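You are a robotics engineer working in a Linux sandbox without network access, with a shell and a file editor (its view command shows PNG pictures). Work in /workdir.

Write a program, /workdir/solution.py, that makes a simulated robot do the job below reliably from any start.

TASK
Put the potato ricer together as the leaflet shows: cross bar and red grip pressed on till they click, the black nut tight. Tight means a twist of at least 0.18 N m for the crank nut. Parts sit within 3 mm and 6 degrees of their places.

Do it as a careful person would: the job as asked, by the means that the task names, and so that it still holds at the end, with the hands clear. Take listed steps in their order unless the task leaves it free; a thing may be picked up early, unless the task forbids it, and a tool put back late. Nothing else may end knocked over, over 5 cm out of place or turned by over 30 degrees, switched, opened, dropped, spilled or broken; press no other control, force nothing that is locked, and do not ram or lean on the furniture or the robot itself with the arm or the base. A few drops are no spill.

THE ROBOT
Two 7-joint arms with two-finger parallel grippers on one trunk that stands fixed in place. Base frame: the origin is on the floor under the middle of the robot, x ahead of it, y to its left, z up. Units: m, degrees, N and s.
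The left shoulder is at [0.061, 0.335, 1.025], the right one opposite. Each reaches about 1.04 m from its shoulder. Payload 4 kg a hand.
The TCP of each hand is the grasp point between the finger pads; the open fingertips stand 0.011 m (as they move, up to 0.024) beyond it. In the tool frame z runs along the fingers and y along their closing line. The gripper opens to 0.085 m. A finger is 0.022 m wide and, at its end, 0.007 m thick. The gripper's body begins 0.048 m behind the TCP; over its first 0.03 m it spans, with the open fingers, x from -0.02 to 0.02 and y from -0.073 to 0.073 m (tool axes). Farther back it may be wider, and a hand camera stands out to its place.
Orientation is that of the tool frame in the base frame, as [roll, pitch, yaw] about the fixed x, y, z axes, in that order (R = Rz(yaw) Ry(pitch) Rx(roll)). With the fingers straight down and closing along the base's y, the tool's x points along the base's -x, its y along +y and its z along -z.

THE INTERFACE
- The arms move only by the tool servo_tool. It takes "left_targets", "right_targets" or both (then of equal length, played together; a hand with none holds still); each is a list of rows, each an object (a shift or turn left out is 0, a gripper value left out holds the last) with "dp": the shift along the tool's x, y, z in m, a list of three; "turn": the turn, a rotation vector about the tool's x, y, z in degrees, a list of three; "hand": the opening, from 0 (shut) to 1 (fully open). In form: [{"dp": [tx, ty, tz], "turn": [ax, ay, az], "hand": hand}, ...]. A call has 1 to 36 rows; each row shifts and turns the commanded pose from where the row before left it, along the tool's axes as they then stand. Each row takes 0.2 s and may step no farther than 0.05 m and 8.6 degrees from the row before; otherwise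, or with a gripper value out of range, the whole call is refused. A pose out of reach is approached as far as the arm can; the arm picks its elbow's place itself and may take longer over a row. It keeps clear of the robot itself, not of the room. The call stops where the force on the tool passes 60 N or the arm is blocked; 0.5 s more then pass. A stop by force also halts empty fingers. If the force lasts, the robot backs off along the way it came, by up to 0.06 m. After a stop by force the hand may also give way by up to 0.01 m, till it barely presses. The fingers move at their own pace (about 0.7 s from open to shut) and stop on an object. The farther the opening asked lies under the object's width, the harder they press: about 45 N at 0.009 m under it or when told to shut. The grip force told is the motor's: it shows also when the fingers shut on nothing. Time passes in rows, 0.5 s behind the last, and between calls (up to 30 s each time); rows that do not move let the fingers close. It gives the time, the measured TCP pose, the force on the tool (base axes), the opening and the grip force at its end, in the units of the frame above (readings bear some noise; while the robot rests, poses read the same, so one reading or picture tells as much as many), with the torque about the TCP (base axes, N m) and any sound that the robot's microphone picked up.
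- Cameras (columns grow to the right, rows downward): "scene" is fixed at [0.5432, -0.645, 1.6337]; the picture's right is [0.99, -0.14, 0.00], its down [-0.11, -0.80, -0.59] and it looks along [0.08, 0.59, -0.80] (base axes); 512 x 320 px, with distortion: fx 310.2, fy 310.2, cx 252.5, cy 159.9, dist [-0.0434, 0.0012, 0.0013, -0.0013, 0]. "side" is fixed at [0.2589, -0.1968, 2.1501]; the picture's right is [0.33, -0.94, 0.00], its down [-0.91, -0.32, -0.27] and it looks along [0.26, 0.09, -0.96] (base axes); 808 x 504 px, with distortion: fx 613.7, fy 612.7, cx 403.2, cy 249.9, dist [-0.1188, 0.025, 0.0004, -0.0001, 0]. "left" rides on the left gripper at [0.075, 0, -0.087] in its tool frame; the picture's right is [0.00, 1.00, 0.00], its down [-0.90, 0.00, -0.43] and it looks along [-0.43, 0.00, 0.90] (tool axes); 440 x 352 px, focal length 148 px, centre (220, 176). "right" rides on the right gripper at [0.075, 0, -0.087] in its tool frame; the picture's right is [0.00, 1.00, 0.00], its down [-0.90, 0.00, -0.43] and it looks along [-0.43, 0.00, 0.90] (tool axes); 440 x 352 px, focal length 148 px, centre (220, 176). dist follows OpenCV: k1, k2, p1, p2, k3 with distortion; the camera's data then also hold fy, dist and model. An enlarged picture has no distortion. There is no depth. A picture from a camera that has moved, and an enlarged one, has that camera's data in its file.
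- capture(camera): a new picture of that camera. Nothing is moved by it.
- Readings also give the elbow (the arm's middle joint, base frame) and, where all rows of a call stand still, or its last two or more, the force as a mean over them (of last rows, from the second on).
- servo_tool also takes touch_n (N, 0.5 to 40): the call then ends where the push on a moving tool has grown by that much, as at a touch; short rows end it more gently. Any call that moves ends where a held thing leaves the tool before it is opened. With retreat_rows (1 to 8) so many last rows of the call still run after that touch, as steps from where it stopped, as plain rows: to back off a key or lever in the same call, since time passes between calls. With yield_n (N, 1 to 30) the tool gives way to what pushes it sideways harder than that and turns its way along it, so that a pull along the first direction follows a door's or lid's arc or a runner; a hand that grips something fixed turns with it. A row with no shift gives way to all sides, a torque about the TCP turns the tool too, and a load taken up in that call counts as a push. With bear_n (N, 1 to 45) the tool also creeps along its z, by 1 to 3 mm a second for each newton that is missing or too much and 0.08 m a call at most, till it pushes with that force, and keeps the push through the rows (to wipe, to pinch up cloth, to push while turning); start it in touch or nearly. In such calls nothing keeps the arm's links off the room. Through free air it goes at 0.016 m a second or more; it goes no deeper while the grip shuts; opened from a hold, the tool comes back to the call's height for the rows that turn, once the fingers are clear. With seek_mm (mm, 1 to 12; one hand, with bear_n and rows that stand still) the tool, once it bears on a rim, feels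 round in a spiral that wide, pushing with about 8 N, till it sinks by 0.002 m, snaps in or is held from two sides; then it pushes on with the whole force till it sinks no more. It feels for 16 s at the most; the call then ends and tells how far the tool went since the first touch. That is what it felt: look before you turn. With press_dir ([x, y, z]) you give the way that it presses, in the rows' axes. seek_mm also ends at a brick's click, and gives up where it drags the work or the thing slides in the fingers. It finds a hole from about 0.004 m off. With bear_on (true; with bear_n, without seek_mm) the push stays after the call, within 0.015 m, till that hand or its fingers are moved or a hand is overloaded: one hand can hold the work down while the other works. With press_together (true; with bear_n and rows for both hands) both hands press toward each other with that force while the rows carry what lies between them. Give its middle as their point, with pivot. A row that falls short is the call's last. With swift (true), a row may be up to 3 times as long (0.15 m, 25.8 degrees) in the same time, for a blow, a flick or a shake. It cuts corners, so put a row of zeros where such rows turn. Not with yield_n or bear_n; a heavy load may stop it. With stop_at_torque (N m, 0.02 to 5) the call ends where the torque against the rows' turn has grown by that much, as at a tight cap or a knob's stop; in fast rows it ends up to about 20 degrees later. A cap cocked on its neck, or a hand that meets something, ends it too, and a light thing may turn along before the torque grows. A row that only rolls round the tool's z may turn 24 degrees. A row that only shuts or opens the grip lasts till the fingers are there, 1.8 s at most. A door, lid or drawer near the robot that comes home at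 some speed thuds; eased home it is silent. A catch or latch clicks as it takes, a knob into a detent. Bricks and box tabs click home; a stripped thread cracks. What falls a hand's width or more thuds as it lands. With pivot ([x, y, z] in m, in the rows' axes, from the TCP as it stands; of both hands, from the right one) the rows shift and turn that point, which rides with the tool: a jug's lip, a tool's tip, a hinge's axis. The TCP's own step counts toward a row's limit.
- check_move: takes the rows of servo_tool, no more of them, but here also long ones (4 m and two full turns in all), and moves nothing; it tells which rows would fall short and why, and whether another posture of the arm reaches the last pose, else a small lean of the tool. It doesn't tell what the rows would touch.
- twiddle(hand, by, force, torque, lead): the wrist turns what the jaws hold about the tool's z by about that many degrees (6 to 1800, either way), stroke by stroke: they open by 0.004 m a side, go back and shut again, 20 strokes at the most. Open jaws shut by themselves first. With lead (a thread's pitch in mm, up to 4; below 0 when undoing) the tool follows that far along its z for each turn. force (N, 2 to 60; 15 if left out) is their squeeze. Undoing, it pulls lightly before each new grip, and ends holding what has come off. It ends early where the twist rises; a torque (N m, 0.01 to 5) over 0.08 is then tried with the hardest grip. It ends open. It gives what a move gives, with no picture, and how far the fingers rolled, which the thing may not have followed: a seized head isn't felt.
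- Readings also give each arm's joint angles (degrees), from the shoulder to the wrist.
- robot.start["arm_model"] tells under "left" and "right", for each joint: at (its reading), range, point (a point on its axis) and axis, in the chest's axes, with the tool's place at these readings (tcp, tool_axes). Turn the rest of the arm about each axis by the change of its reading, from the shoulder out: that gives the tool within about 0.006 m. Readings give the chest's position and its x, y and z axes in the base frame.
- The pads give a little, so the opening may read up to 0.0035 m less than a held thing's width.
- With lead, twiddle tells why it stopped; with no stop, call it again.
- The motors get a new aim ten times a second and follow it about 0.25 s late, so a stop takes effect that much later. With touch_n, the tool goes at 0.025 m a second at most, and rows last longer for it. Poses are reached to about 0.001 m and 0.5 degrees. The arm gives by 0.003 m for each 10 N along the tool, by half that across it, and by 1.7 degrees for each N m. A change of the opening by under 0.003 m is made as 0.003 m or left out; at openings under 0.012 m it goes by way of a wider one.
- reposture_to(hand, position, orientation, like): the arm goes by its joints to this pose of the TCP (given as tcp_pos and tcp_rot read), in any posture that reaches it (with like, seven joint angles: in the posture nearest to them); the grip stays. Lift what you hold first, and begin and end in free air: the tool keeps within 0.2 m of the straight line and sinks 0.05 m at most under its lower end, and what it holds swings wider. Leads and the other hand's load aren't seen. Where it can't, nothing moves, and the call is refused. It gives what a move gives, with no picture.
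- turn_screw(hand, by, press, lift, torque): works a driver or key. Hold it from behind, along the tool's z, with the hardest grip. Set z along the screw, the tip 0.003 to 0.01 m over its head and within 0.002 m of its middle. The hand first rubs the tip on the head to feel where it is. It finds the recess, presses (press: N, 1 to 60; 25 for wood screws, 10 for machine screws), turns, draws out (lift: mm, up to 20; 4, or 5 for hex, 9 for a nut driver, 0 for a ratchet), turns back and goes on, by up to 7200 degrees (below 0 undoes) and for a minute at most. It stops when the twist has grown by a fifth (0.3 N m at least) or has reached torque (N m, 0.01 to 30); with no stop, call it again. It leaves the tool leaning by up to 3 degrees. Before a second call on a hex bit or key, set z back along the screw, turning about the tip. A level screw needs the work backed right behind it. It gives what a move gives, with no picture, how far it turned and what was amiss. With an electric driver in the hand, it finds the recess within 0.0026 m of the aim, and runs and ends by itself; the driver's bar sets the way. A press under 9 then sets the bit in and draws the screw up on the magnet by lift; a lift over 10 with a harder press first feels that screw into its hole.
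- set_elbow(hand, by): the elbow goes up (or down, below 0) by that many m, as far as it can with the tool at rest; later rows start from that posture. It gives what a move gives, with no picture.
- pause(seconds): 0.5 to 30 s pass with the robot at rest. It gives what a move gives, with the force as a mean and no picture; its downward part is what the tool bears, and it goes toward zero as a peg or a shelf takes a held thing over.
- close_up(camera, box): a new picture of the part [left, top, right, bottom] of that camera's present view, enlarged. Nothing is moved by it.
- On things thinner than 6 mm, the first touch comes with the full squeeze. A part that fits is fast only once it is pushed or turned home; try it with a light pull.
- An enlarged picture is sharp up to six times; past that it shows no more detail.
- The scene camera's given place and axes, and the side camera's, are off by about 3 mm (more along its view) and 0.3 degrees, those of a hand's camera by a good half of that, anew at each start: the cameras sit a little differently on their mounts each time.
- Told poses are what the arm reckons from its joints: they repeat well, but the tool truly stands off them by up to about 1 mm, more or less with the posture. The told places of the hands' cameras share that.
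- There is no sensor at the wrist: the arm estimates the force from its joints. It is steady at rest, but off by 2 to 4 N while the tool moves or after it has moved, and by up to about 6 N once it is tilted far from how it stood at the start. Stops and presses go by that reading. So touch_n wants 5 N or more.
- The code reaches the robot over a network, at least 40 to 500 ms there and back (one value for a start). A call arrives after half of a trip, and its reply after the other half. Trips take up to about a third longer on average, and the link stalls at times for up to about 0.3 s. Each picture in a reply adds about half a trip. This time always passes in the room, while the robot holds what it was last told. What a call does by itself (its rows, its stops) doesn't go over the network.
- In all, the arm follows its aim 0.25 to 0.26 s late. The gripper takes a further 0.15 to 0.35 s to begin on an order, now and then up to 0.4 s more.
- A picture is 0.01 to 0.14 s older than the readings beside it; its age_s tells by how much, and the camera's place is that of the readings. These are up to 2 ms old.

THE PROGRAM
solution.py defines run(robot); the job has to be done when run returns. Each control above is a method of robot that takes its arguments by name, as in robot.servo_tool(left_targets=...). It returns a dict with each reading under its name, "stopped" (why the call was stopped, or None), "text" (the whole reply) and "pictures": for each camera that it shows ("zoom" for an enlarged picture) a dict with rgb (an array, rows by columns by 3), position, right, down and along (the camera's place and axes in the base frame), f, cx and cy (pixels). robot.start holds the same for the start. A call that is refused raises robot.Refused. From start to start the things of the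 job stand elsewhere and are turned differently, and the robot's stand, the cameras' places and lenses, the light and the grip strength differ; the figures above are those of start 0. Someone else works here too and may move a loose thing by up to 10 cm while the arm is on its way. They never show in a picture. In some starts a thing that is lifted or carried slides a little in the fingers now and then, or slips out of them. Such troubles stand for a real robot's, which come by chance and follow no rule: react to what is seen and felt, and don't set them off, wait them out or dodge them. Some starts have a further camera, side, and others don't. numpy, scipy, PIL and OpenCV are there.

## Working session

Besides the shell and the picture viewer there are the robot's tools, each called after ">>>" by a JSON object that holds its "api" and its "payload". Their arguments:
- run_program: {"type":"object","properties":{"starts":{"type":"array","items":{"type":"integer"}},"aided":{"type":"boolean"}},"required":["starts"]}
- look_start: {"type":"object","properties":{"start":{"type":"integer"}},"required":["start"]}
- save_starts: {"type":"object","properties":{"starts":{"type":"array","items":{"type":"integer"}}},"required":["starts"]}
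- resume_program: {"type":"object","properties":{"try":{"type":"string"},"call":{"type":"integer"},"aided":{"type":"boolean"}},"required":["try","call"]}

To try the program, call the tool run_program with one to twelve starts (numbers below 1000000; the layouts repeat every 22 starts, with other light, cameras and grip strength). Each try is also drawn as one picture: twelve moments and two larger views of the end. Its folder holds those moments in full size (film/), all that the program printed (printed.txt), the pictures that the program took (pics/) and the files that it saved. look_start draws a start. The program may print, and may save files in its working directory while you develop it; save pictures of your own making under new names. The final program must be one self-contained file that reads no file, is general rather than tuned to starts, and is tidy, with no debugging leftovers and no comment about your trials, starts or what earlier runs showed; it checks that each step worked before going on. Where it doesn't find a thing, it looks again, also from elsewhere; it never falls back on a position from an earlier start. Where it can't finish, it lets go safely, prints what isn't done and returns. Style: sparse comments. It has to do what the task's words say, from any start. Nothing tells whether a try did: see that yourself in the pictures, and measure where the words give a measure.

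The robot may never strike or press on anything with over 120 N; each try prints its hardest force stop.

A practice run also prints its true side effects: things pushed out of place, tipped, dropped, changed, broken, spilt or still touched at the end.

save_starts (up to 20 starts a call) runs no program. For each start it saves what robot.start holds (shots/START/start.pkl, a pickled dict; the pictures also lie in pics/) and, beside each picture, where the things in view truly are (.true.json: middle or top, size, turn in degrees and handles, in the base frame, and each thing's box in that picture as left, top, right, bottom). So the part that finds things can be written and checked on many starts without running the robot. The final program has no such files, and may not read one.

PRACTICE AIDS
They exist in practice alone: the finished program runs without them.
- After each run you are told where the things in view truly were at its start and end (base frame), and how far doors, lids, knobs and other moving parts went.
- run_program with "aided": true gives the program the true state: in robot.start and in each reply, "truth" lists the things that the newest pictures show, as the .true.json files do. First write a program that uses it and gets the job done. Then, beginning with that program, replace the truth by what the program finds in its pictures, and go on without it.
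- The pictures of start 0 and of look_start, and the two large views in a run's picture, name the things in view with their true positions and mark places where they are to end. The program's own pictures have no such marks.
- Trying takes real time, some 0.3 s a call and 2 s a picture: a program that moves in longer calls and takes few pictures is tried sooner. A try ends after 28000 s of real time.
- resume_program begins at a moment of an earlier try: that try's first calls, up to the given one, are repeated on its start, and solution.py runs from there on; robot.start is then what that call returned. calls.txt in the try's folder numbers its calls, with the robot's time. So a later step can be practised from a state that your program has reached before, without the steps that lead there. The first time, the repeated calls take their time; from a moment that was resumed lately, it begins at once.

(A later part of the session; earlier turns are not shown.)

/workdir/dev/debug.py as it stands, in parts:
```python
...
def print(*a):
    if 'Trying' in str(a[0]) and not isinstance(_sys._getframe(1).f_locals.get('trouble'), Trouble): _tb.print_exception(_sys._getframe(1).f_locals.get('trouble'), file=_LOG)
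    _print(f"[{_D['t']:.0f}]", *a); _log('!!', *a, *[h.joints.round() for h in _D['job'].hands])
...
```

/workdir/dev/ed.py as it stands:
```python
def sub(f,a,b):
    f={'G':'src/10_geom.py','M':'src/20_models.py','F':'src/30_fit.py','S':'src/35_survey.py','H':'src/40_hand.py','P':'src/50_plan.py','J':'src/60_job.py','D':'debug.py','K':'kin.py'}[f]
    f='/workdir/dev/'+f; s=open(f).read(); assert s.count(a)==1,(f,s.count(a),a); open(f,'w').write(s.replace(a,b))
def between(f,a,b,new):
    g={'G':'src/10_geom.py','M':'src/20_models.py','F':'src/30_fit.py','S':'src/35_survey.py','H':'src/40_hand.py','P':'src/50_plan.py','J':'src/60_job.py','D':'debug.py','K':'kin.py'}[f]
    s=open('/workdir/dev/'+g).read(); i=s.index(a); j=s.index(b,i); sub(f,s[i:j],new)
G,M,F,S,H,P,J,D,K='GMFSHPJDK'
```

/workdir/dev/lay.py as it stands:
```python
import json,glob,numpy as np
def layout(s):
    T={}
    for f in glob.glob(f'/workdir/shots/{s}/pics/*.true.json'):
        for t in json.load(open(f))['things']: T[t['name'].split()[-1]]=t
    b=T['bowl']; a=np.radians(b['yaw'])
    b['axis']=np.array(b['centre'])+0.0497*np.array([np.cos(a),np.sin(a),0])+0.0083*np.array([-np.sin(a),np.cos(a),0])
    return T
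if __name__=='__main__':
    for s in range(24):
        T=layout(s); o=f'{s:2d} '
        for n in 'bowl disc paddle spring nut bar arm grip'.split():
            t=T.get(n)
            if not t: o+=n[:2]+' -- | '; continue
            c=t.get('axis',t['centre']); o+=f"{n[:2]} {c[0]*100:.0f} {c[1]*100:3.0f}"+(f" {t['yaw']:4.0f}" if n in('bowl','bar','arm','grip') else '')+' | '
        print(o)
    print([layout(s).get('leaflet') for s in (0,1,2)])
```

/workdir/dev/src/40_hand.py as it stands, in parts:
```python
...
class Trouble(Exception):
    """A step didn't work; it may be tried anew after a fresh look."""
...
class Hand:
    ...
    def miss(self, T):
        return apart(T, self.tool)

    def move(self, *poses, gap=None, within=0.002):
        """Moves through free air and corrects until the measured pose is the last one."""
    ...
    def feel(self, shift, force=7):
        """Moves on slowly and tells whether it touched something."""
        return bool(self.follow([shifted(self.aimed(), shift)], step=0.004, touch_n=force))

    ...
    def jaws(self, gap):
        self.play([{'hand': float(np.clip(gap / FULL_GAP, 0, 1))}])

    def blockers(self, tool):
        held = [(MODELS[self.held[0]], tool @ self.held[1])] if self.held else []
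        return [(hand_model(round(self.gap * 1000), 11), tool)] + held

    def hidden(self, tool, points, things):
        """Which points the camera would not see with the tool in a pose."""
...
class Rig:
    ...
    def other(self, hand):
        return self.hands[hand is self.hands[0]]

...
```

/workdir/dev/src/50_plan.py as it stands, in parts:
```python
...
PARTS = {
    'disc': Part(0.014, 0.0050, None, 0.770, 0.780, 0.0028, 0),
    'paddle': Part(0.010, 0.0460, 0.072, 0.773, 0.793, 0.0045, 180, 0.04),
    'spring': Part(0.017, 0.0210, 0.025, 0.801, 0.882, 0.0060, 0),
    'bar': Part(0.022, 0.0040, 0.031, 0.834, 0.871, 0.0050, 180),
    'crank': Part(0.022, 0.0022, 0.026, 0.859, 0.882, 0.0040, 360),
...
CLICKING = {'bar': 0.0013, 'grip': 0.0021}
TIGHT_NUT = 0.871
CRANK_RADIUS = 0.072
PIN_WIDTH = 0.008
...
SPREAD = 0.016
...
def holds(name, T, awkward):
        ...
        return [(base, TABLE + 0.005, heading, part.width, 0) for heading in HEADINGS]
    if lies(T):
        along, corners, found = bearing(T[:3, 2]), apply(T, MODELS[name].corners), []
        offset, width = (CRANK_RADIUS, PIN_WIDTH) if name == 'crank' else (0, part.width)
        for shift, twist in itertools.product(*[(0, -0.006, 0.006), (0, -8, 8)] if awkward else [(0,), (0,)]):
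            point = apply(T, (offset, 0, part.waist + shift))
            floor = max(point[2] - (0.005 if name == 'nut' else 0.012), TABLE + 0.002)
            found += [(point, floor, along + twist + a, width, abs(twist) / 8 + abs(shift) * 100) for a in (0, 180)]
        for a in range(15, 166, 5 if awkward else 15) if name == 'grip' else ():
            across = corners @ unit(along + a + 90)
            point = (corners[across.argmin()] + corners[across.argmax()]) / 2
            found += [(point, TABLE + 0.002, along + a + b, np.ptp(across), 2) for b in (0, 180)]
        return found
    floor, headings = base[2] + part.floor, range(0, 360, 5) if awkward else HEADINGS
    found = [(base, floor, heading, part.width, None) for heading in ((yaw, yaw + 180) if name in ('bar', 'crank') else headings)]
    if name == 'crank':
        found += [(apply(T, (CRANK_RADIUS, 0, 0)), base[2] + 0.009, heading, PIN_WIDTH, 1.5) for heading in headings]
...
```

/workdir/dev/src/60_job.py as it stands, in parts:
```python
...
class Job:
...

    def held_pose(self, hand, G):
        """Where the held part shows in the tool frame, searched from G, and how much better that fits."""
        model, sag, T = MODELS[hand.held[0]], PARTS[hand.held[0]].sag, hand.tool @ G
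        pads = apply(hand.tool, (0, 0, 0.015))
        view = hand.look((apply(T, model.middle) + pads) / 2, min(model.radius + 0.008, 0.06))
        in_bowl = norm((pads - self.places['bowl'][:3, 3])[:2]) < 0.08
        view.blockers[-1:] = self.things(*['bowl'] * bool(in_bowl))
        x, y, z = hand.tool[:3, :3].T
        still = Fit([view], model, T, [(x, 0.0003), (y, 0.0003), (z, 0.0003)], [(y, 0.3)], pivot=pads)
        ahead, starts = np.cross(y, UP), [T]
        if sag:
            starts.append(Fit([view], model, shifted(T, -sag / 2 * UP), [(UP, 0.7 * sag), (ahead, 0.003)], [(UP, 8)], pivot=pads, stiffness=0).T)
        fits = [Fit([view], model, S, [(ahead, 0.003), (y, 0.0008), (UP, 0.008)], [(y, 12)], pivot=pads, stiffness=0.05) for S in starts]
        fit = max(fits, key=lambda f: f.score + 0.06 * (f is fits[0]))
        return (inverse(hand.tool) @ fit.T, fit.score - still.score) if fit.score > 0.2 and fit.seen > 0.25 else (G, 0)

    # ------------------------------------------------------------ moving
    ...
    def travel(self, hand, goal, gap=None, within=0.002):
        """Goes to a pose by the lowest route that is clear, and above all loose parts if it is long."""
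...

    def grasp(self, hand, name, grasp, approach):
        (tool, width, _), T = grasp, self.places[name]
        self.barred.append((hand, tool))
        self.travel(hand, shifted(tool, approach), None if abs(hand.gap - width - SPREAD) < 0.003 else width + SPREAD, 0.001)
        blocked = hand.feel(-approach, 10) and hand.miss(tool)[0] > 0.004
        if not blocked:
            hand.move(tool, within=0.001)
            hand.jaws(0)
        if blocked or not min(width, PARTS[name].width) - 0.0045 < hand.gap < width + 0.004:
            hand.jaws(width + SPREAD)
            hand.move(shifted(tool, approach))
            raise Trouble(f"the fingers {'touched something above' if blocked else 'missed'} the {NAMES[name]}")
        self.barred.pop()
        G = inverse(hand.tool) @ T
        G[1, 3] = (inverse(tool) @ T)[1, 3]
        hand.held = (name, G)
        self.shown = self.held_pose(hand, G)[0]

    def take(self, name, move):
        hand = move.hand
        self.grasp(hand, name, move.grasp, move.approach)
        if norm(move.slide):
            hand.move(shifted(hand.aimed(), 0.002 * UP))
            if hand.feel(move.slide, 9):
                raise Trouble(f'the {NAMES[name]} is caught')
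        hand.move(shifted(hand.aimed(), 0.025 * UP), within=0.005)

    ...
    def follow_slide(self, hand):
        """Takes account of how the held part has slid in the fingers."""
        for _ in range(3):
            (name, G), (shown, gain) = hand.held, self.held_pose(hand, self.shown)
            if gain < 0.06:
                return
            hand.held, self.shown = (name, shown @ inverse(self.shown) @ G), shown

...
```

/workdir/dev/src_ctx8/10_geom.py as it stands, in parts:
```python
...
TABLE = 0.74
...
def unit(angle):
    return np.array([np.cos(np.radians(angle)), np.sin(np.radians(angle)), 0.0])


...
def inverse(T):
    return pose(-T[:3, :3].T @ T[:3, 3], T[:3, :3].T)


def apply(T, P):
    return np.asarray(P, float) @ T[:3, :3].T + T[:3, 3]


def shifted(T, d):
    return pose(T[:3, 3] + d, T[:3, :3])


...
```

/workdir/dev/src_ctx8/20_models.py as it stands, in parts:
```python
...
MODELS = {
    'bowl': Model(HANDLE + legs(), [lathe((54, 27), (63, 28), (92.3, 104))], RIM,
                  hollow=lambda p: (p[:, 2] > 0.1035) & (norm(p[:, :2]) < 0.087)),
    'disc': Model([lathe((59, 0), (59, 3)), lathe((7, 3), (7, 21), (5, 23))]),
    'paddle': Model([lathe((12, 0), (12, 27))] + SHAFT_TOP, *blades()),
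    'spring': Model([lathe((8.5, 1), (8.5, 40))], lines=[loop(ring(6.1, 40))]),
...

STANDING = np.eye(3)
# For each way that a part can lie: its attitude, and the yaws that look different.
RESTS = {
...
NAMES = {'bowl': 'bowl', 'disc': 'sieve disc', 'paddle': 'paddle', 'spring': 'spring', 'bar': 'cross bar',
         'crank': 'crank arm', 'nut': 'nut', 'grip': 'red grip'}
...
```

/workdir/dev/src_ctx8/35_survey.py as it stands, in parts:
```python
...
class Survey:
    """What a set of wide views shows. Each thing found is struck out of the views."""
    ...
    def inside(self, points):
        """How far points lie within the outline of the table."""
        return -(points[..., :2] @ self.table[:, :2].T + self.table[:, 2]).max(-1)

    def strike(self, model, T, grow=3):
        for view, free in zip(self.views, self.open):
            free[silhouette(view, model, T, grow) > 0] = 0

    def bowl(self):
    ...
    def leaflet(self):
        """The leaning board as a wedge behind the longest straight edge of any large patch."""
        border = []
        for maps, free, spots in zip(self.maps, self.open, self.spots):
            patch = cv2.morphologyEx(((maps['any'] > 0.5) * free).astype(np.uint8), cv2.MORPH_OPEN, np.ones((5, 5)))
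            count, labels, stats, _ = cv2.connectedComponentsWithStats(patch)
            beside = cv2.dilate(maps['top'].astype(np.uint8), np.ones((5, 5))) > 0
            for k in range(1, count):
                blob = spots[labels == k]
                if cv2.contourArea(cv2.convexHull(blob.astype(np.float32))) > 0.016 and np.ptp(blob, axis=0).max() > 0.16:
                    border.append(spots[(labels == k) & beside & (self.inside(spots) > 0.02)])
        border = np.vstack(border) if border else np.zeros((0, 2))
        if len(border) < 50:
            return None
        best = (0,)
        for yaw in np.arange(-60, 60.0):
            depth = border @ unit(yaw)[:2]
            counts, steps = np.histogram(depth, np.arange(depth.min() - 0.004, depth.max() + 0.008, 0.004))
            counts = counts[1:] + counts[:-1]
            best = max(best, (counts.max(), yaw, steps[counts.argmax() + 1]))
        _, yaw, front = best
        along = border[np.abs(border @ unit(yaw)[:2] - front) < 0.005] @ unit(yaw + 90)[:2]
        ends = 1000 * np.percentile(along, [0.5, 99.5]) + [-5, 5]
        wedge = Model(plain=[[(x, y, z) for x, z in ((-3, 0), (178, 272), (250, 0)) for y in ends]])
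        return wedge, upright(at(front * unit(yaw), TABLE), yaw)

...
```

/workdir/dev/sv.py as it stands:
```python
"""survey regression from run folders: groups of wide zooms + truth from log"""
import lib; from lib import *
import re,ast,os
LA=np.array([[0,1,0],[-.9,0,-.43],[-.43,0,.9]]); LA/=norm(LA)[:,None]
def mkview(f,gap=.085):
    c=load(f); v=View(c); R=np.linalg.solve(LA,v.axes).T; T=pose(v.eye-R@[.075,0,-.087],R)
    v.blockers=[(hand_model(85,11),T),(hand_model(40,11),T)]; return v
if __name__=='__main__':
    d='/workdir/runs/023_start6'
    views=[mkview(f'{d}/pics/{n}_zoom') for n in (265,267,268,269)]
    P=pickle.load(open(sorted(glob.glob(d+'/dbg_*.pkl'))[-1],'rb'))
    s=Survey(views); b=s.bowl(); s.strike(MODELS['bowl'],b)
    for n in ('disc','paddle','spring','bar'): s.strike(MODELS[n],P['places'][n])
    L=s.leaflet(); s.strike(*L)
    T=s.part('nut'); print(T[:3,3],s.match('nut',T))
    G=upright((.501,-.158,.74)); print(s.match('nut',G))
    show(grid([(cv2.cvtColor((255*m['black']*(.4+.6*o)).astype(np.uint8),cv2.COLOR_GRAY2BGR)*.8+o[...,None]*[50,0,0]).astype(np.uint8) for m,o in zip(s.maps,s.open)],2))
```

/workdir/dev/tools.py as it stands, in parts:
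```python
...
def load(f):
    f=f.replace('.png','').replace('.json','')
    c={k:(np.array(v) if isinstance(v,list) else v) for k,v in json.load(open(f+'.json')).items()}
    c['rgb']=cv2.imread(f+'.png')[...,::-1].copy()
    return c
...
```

View /workdir/dev/m.png

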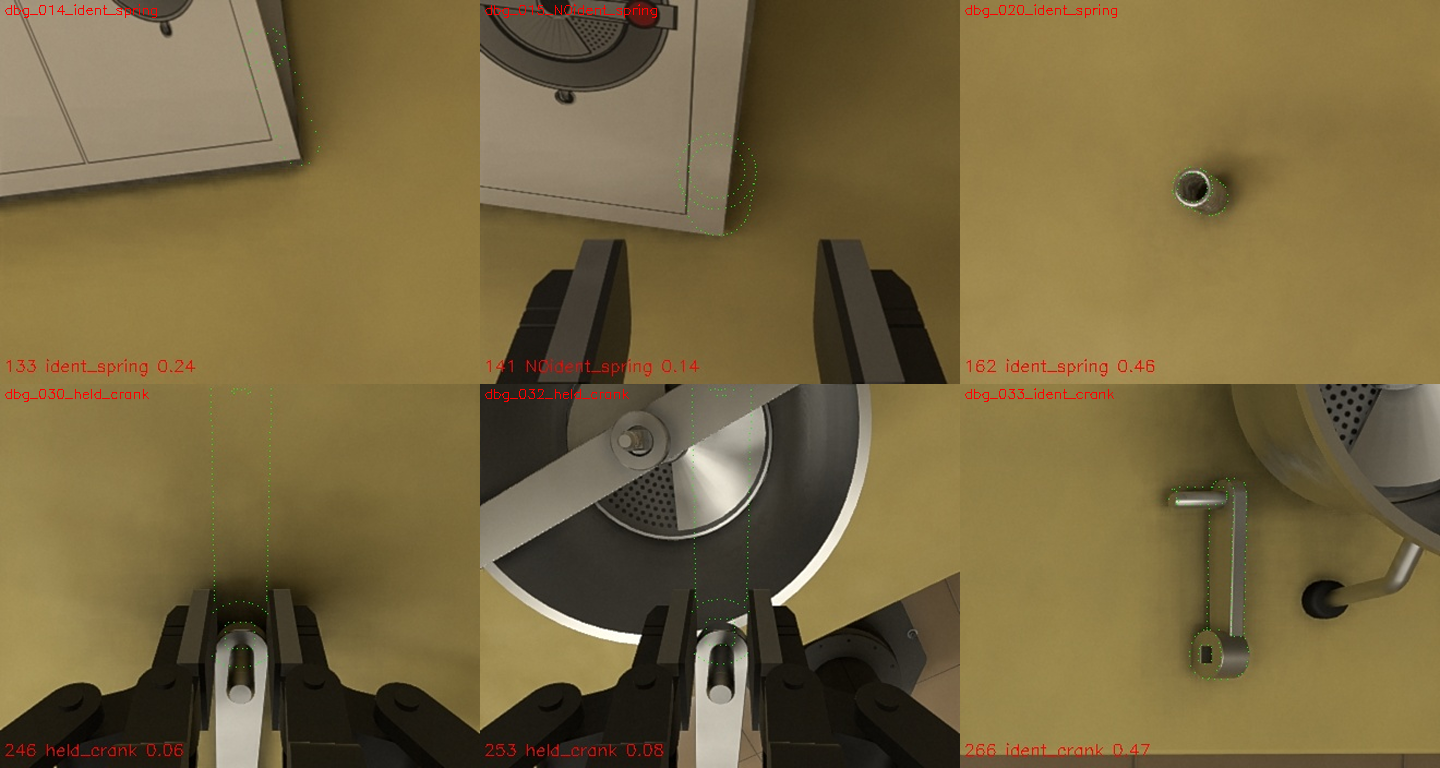

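```bash
cd /workdir/dev; cat > e_tmp.py <<'E'
import re,glob,collections
import numpy as np
S=collections.defaultdict(list); I=collections.defaultdict(list)
for f in sorted(glob.glob('/workdir/runs/*/log.txt')):
    n=int(f.split('/')[-2][:3])
    if n<37: continue
    first=False
    for l in open(f):
        if ' inspect ' in l:
            first=True
        m=re.search(r'held (\w+) ([-\d.]+) gain \S+ gap (\S+)',l)
        if m: S[m[1],first].append((float(m[2]),f.split('/')[-2][:12]+l.split(']')[0],m[3])); first=False
        m=re.search(r'ident \w+ (\w+) .*\] ([\d.]+) seen \S+ err \[(.*?)\]',l)
        if m and np.abs([float(x) for x in m[3].split()]).max()<8: I[m[1]].append((float(m[2]),f.split('/')[-2][:12]))
for k in sorted(S): print(k,len(S[k]),sorted(S[k])[:4])
for k in sorted(I): print(k,len(I[k]),sorted(I[k])[:5])
E
python e_tmp.py
```

```text
('bar', False) 68 [(0.09, '049_start103[235|49', '0.0'), (0.1, '049_start103[242|51', '0.0'), (0.14, '049_start103[288|81', '0.0216'), (0.16, '049_start103[310|94', '0.0216')]
('bar', True) 45 [(0.43, '049_start103[280|76', '0.0216'), (0.51, '049_start103[204|31', '0.0221'), (0.52, '045_start12[407|189', '0.0218'), (0.52, '057_start208[254|170', '0.0221')]
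('crank', False) 68 [(0.08, '057_start210[253|185', '0.0175'), (0.24, '050_start103[561|47', '0.0216'), (0.29, '037_start55[298|198', '0.008'), (0.3, '051_start200[216|174', '0.022')]
('crank', True) 45 [(0.06, '057_start210[246|180', '0.0175'), (0.25, '037_start55[290|193', '0.008'), (0.33, '041_start7[298|257', '0.0223'), (0.34, '043_start1[590|303', '0.0079')]
('disc', False) 48 [(0.4, '037_start24[39|27', '0.0136'), (0.4, '056_start207[65|33', '0.0137'), (0.4, '056_start207[65|34', '0.0137'), (0.41, '057_start208[66|37', '0.014')]
('disc', True) 34 [(0.45, '041_start14[135|88', '0.014'), (0.45, '057_start208[34|24', '0.014'), (0.45, '057_start211[23|20', '0.0141'), (0.46, '041_start14[404|263', '0.014')]
('grip', False) 80 [(0.35, '057_start208[671|427', '0.0393'), (0.37, '056_start206[585|438', '0.0276'), (0.38, '037_start28[822|433', '0.0277'), (0.39, '037_start55[768|480', '0.0275')]
('grip', True) 58 [(0.35, '057_start208[661|423', '0.0393'), (0.39, '057_start211[494|367', '0.0278'), (0.4, '051_start200[496|353', '0.0391'), (0.41, '037_start28[747|390', '0.0384')]
('nut', False) 50 [(0.21, '043_start1[659|355', '0.0297'), (0.22, '041_start14[340|222', '0.0299'), (0.23, '037_start24[298|205', '0.0296'), (0.25, '045_start12[582|329', '0.03')]
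('nut', True) 35 [(0.2, '041_start14[332|219', '0.0299'), (0.21, '041_start14[281|186', '0.0299'), (0.21, '041_start14[366|238', '0.0292'), (0.22, '043_start1[653|352', '0.0297')]
('paddle', False) 53 [(0.25, '038_start55[107|71', '0.0096'), (0.29, '041_start12[312|243', '0.0101'), (0.3, '037_start55[99|66', '0.0099'), (0.32, '041_start12[343|262', '0.0101')]
('paddle', True) 41 [(0.25, '041_start12[305|240', '0.0101'), (0.31, '041_start12[336|259', '0.0101'), (0.35, '040_start55[88|60', '0.0099'), (0.4, '056_start206[71|57', '0.0099')]
('spring', False) 56 [(0.31, '044_start12[310|134', '0.0172'), (0.31, '051_start200[117|99', '0.0167'), (0.31, '056_start205[156|130', '0.0173'), (0.33, '046_start60[144|99', '0.0172')]
('spring', True) 35 [(0.31, '041_start12[128|111', '0.0172'), (0.32, '044_start12[251|90', '0.0172'), (0.33, '046_start64[117|89', '0.0173'), (0.33, '056_start206[109|89', '0.0172')]
bar 88 [(0.5, '037_start24'), (0.5, '037_start28'), (0.5, '041_start7'), (0.5, '044_start12'), (0.5, '045_start12')]
crank 106 [(0.3, '037_start55'), (0.36, '037_start55'), (0.36, '046_start48'), (0.36, '051_start203'), (0.38, '037_start55')]
disc 70 [(0.41, '043_start1'), (0.41, '056_start204'), (0.41, '056_start206'), (0.44, '051_start203'), (0.45, '041_start1')]
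grip 79 [(0.37, '037_start55'), (0.39, '037_start28'), (0.39, '046_start48'), (0.39, '057_start211'), (0.4, '046_start60')]
nut 67 [(0.22, '041_start14'), (0.25, '041_start14'), (0.26, '041_start14'), (0.27, '041_start14'), (0.33, '041_start14')]
paddle 81 [(0.33, '041_start12'), (0.34, '041_start12'), (0.37, '041_start12'), (0.38, '057_start211'), (0.4, '041_start12')]
spring 69 [(0.24, '041_start1'), (0.26, '041_start7'), (0.28, '041_start1'), (0.28, '041_start12'), (0.3, '041_start14')]
```

```bash
cd /workdir/dev; cat > e_tmp.py <<'E'
import pickle,glob,numpy as np,json
for d in sorted(glob.glob('../runs/05[167]_*')):
    t=None
    for f in sorted(glob.glob(d+'/dbg_*.pkl'))[:3]:
        t=pickle.load(open(f,'rb'))['truth'].get('leaflet') or t
    out=[]
    for f in sorted(glob.glob(d+'/state_[1-5]_*.pkl')):
        L=pickle.load(open(f,'rb'))['leaflet']
        if L is None: out.append(None); continue
        c,T=L; P=c@T[:3,:3].T+T[:3,3]; y=np.radians(t['yaw']); u=np.array([np.cos(y),np.sin(y),0])
        a=(P-t['centre'])@u; out.append((round(a.min()*1000),round(a.max()*1000)))
    print(d[-8:],t['centre'],t['yaw'],t.get('size'),out)
E
python e_tmp.py
```

```text
start200 [1.018, -0.16, 0.873] -79.0 [0.42, 0.193, 0.265] [(-222, 85), (-222, 85), (-222, 87), (-221, 83), (-221, 83)]
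start201 [0.955, -0.189, 0.873] -98.0 [0.42, 0.193, 0.265] [(-221, 213), (-221, 214), (-221, 213), (-225, 216), (-225, 216)]
start202 [1.002, -0.05, 0.873] -85.0 [0.42, 0.193, 0.265] [(-217, 226), (-218, 226), (-218, 226), (-217, 226), (-220, 225)]
start203 [0.982, -0.18, 0.873] -99.0 [0.42, 0.193, 0.265] [(-218, 217), (-217, 216), (-218, 217), (-217, 216), (-217, 216)]Traceback (most recent call last):
  File "/workdir/dev/e_tmp.py", line 10, in <module>
    c,T=L; P=c@T[:3,:3].T+T[:3,3]; y=np.radians(t['yaw']); u=np.array([np.cos(y),np.sin(y),0])
                                                ~^^^^^^^
TypeError: 'NoneType' object is not subscriptable
```

```bash
cd /workdir/dev; sed -i "s/\[:3\]:/:/; s/    out=\[\]/    out=[]\n    if t is None: continue/; s/05\[167\]_/05[67]_/" e_tmp.py; python e_tmp.py
```

```text
start204 [1.013, 0.021, 0.873] -71.0 [0.42, 0.193, 0.265] [(-221, 57), (-220, 58), (-221, 56), (-220, 60), (-220, 61)]
start205 [0.99, 0.005, 0.873] -104.0 [0.42, 0.193, 0.265] [(-196, 215), (-189, 215), (-219, 214), (-220, 215), (-219, 215)]
start206 [1.02, -0.039, 0.873] -81.0 [0.42, 0.193, 0.265] [None, None, (-222, 89), (-222, 89), (-222, 89)]
start207 [1.025, 0.128, 0.873] -106.0 [0.42, 0.193, 0.265] [(-53, 223), (-54, 222), (-49, 222), (-47, 222), (-47, 221)]
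start208 [1.022, 0.025, 0.873] -83.0 [0.42, 0.193, 0.265] [(-223, 149), (-224, 140), (-224, 147), (-224, 132), (-225, 130)]
start209 [0.984, 0.109, 0.873] -89.0 [0.42, 0.193, 0.265] [(-216, 222), (-213, 221), (-216, 222), (-216, 222), (-214, 211)]
start210 [0.944, 0.062, 0.873] -77.0 [0.42, 0.193, 0.265] [(-223, 224), (-221, 224), (-223, 224), (-222, 224)]
start211 [1.002, 0.003, 0.873] -93.0 [0.42, 0.193, 0.265] [(-225, 223), (-226, 223), (-225, 222), (-225, 223), (-226, 223)]
```

```bash
cd /workdir/dev; cat svt.py; cat lib.py | head -30; ls ../runs/057_start208/pics | head -20
```

```text
"""run the survey on svset.pkl; print rating of chosen and of the true pose"""
import lib; from lib import *
import os
from sv import mkview
S=pickle.load(open('svset.pkl','rb')); sel=[int(a) for a in sys.argv[1:]] or range(len(S))
def truepose(n,t):
    if n=='grip' and t['tilt']>45: return upright(at(t['centre'],0),t['yaw'])@resting('grip',tipped(83))
    return tpose(n,t)
for i in sel:
    e=S[i]; t=tname(e['truth']); views=[mkview(f) for f in e['files']]
    for v in views: v.blockers=v.blockers[:1]
    s=Survey(views); b=s.bowl(); s.strike(MODELS['bowl'],b)
    for n in e['fitted']: s.strike(MODELS[n],e['places'][n])
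    L=s.leaflet(); s.strike(*L); o=f"{i} {e['run'][-11:]}"
    for n in RESTS:
        if n in e['fitted'] or n not in t: continue
        Q=truepose(n,t[n]); qt=s.match(n,Q)[0]
        if n in('nut','spring') and '-c' in os.environ.get('X',''):
            st=[]
            for v,f in zip(views,s.open):
                r,g,bl=cv2.split(np.log(v.rgb.astype(np.float32)+8)); y=(r+g)/2-bl; top=colour_maps(v)['top']
                m=cv2.erode(silhouette(v,MODELS[n],Q),np.ones((3,3)))*f>0
                if m.sum()>10: st.append(f"{np.median(g[m])-np.median(g[top]):.2f},{np.median(y[m])/np.median(y[top]):.2f}")
            o+=f" [{' '.join(st)}]"
        T=s.part(n,[]); T=T[1] if isinstance(T,tuple) else T
        if T is None: o+=f' | {n[:2]} NONE/{qt:.2f}'; continue
        d=norm(apply(T,MODELS[n].middle)-apply(Q,MODELS[n].middle))*1000
        o+=f" | {n[:2]} {s.match(n,T)[0]:.2f}/{qt:.2f}"+(f" D{d:.0f} {T[:2,3].round(2)}" if d>6 else '')+(' LIES' if lies(T)!=lies(Q) else '')
        if n in('crank','grip') and abs(wrap(yaw_of(T)-yaw_of(Q)))>25: o+=' FLIP'
        s.strike(MODELS[n],T)
    print(o,flush=True)
import glob,sys,pickle,json,time
for f in sorted(glob.glob('/workdir/dev/src/*.py')): exec(compile(open(f).read(),f,'exec'))
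np.set_printoptions(precision=4, suppress=True, linewidth=170)
sys.path.insert(0,'/workdir/dev')
from tools import load,row,col,show
from lay import layout
def draw(v,model,T,im=None,c=(0,255,0),s=1,others=()):
    if im is None: im=cv2.resize(v.rgb[...,::-1],None,fx=s,fy=s,interpolation=cv2.INTER_CUBIC)
    P,_=model.outline(T,v.eye,4/v.f/s); P=apply(T,P); P=P[v.shows(P,others)]
    for u in (v.project(P)+.5)*s-.5: cv2.circle(im,(int(round(u[0])),int(round(u[1]))),0 if s<2 else 1,c,-1)
    return im
def label(im,t,y=12): cv2.putText(im,t,(3,y),0,0.42,(0,0,255),1); return im
def grid(ims,n): return col([row(ims[i:i+n]) for i in range(0,len(ims),n)])
def tname(t):
    if isinstance(t,list): t={x['name'].split()[-1]:x for x in t}
    t=dict(t)
    if 'arm' in t: t['crank']=t.pop('arm')
    return t
def tpose(n,t):
    c=np.array(t['centre']); y=t['yaw']; z=t['foot_top_z'][0]
    if n=='bowl': return upright(at(c+0.0497*unit(y)+0.0083*unit(y+90),TABLE),y)
    if n=='crank': return upright(at(c-0.0345*unit(y),z),y)
    if n=='grip' and t['tilt']>45:
        R=spin(UP,y)@spin([0,1,0],-t['tilt']); return pose(c-R[:,2]*0.0195,R)
    return upright(at(c,z),y)
000_left.json
000_left.png
000_right.json
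000_right.png
000_scene.json
000_scene.png
000_side.json
000_side.png
005_zoom.json
005_zoom.png
006_zoom.json
006_zoom.png
008_zoom.json
008_zoom.png
009_zoom.json
009_zoom.png
010_zoom.json
010_zoom.png
011_zoom.json
011_zoom.png
```

```bash
cd /workdir/dev; cat > e_tmp.py <<'E'
from ed import *
sub(S, "        ends = 1000 * np.percentile(along, [0.5, 99.5]) + [-5, 5]\n", """        ends = np.percentile(along, [0.5, 99.5])
        cut = self.inside(front * unit(yaw) + np.outer(ends, unit(yaw + 90))).argmin()
        ends[cut] += (2 * cut - 1) * max(LEAFLET_WIDTH - np.ptp(ends), 0)
        ends = 1000 * ends + [-5, 5]
""")
sub(S, '''behind the longest straight edge of any large patch."""''', '''behind the longest straight edge of any large patch, one end of which may be hidden."""''')
sub(M, "STANDING = np.eye(3)\n", "LEAFLET_WIDTH = 0.43\nSTANDING = np.eye(3)\n")
# held check
between(J, "    def held_pose(self, hand, G):", "        model, sag, T =", '''    def held_pose(self, hand, G):
        """Where the held part shows in the tool frame, searched from G; how much better that fits; whether it shows at all."""
''')
sub(J, "        return (inverse(hand.tool) @ fit.T, fit.score - still.score) if fit.score > 0.2 and fit.seen > 0.25 else (G, 0)\n",
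"""        if fit.score > 0.2 and fit.seen > 0.25:
            return inverse(hand.tool) @ fit.T, fit.score - still.score, True
        return G, 0, fit.score > 0.13 or fit.seen < 0.25
""")
between(J, "    def grasp(self, hand, name, grasp, approach):", "    def take(self, name, move):", '''    def grasp(self, hand, name, grasp, approach):
        (tool, width, _), T = grasp, self.places[name]
        self.barred.append((hand, tool))
        self.travel(hand, shifted(tool, approach), None if abs(hand.gap - width - SPREAD) < 0.003 else width + SPREAD, 0.001)
        blocked = hand.feel(-approach, 10) and hand.miss(tool)[0] > 0.004
        if not blocked:
            hand.move(tool, within=0.001)
            hand.jaws(0)
        if not blocked and min(width, PARTS[name].width) - 0.003 < hand.gap < width + 0.004:
            G = inverse(hand.tool) @ T
            G[1, 3] = (inverse(tool) @ T)[1, 3]
            hand.held = (name, G)
            self.shown, _, shows = self.held_pose(hand, G)
            if shows or self.rig.other(hand).held:
                self.barred.pop()
                return
        hand.held = None
        hand.jaws(width + SPREAD)
        hand.move(shifted(tool, approach))
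        raise Trouble(f"the fingers {'touched something above' if blocked else 'missed'} the {NAMES[name]}")

''')
sub(J, "(name, G), (shown, gain) = hand.held,", "(name, G), (shown, gain, _) = hand.held,")
sub(P, """        for a in range(15, 166, 5 if awkward else 15) if name == 'grip' else ():""", """        for x, z, width in FLATS.get(name, ()):
            found += [(apply(T, (x, 0, z)), TABLE + 0.002, along + a, width, 3) for a in (90, 270)]
        for a in range(15, 166, 5 if awkward else 15) if name == 'grip' else ():""")
sub(P, "TIGHT_NUT = 0.871\n", """# Where the long parts can be taken by their flat faces while they lie on edge: x, z and thickness.
FLATS = {'bar': [(x, 0.0125, 0.003) for x in (-0.07, -0.03, 0.03, 0.07)], 'crank': [(0, 0.006, 0.012), (0.03, 0.003, 0.006), (0.05, 0.003, 0.006)]}
TIGHT_NUT = 0.871
""")
E
python e_tmp.py; cat > e2.py <<'E'
import lib; from lib import *
from sv import mkview
import os
for d in sorted(glob.glob('../runs/05[167]_*')):
    t=None
    for f in sorted(glob.glob(d+'/dbg_*.pkl')):
        t=pickle.load(open(f,'rb'))['truth'].get('leaflet') or t
        if t: break
    out=[]
    for k in (1,2):
        st=pickle.load(open(glob.glob(d+f'/state_{k}_*.pkl')[0],'rb'))
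        fs=[f for f in sorted(glob.glob(d+'/pics/*_zoom.png')) if int(os.path.basename(f)[:3])>st['calls']][:4]
        views=[mkview(f) for f in fs]
        for v in views: v.blockers=v.blockers[:1]
        s=Survey(views); b=s.bowl(); s.strike(MODELS['bowl'],b); L=s.leaflet()
        if L is None: out.append(None); continue
        a=(apply(L[1],L[0].corners)-t['centre'])@unit(t['yaw']); out.append((round(a.min()*1000),round(a.max()*1000)))
    print(d[-8:],out)
E
cat sv.py | head -20; python e2.py
```

```text
"""survey regression from run folders: groups of wide zooms + truth from log"""
import lib; from lib import *
import re,ast,os
LA=np.array([[0,1,0],[-.9,0,-.43],[-.43,0,.9]]); LA/=norm(LA)[:,None]
def mkview(f,gap=.085):
    c=load(f); v=View(c); R=np.linalg.solve(LA,v.axes).T; T=pose(v.eye-R@[.075,0,-.087],R)
    v.blockers=[(hand_model(85,11),T),(hand_model(40,11),T)]; return v
if __name__=='__main__':
    d='/workdir/runs/023_start6'
    views=[mkview(f'{d}/pics/{n}_zoom') for n in (265,267,268,269)]
    P=pickle.load(open(sorted(glob.glob(d+'/dbg_*.pkl'))[-1],'rb'))
    s=Survey(views); b=s.bowl(); s.strike(MODELS['bowl'],b)
    for n in ('disc','paddle','spring','bar'): s.strike(MODELS[n],P['places'][n])
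    L=s.leaflet(); s.strike(*L)
    T=s.part('nut'); print(T[:3,3],s.match('nut',T))
    G=upright((.501,-.158,.74)); print(s.match('nut',G))
    show(grid([(cv2.cvtColor((255*m['black']*(.4+.6*o)).astype(np.uint8),cv2.COLOR_GRAY2BGR)*.8+o[...,None]*[50,0,0]).astype(np.uint8) for m,o in zip(s.maps,s.open)],2))
start200 [None, None]
start201 [(-229, 215), (-436, -31)]
start202 [(-224, 231), (-212, 232)]
start203 [(-224, 216), (-100, 368)]
start204 [(-216, 229), (-215, 229)]
start205 [(-360, 502), (-357, 358)]Traceback (most recent call last):
  File "/workdir/dev/e2.py", line 15, in <module>
    s=Survey(views); b=s.bowl(); s.strike(MODELS['bowl'],b); L=s.leaflet()
                                 ~~~~~~~~^^^^^^^^^^^^^^^^^^
  File "/workdir/dev/src/35_survey.py", line 62, in strike
    free[silhouette(view, model, T, grow) > 0] = 0
         ~~~~~~~~~~^^^^^^^^^^^^^^^^^^^^^^
  File "/workdir/dev/src/35_survey.py", line 7, in silhouette
    corners = apply(T, solid.corners)
  File "/workdir/dev/src/10_geom.py", line 57, in apply
    return np.asarray(P, float) @ T[:3, :3].T + T[:3, 3]
                                  ~^^^^^^^^
TypeError: 'NoneType' object is not subscriptable
```

```bash
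cd /workdir; ls dev; ls runs | tail -20; wc -l dev/src/*; cat dev/build.sh
```

```text
an.py
base0.py
base1.py
build.sh
debug.py
e1.py
e10.py
e11.py
e12.py
e2.py
e3.py
e4.py
e5.py
e6.py
e7.py
e8.py
e9.py
e_tmp.py
ed.py
final_v1.py
ins.py
k1.txt
k2.txt
k_dbg.py
kin.py
lay.py
lg.sh
lib.py
m.png
m1.png
m2.png
mont.py
moved.py
p1.py
src
src_ctx5
src_ctx7
src_ctx8
src_v1
sv.py
svset.pkl
svset.py
svt.py
t1.py
t10.py
t2.py
t3.py
t4.py
t5.py
t6.py
t7.py
t8.py
t9.py
t_id.py
t_m.py
t_n.py
t_n2.py
t_n3.py
t_sp.py
t_sp2.py
t_ud.py
t_ud2.py
t_ud3.py
tools.py
x1.py
x2.py
x3.py
x4.py
x5.py
x6.py
x7.py
x8.py
x9.py
z.sh
047_start102
047_start103
049_start103
050_start103
051_start200
051_start201
051_start202
051_start203
052_start202
053_start200
054_start200
055_start202
056_start204
056_start205
056_start206
056_start207
057_start208
057_start209
057_start210
057_start211
  103 dev/src/10_geom.py
  240 dev/src/20_models.py
  148 dev/src/30_fit.py
  167 dev/src/35_survey.py
  247 dev/src/40_hand.py
  262 dev/src/50_plan.py
  825 dev/src/60_job.py
 1992 total
#!/bin/bash
# build.sh [final | N] [STATE.pkl|-] [extra.py]  (N = stop after N steps, 0 = all)
cd /workdir
if [ "$1" = final ]; then cat dev/src/*.py > solution.py; else
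  R=None; [ -n "$2" ] && [ "$2" != - ] && R="'$(realpath $2)'"
  (cat dev/src/*.py dev/debug.py; [ -n "$3" ] && cat $3; echo "STOP_AFTER = ${1:-0}"; echo "RESUME = $R") > solution.py; fi
python -c "import ast;ast.parse(open('solution.py').read())" && wc -l solution.py
```

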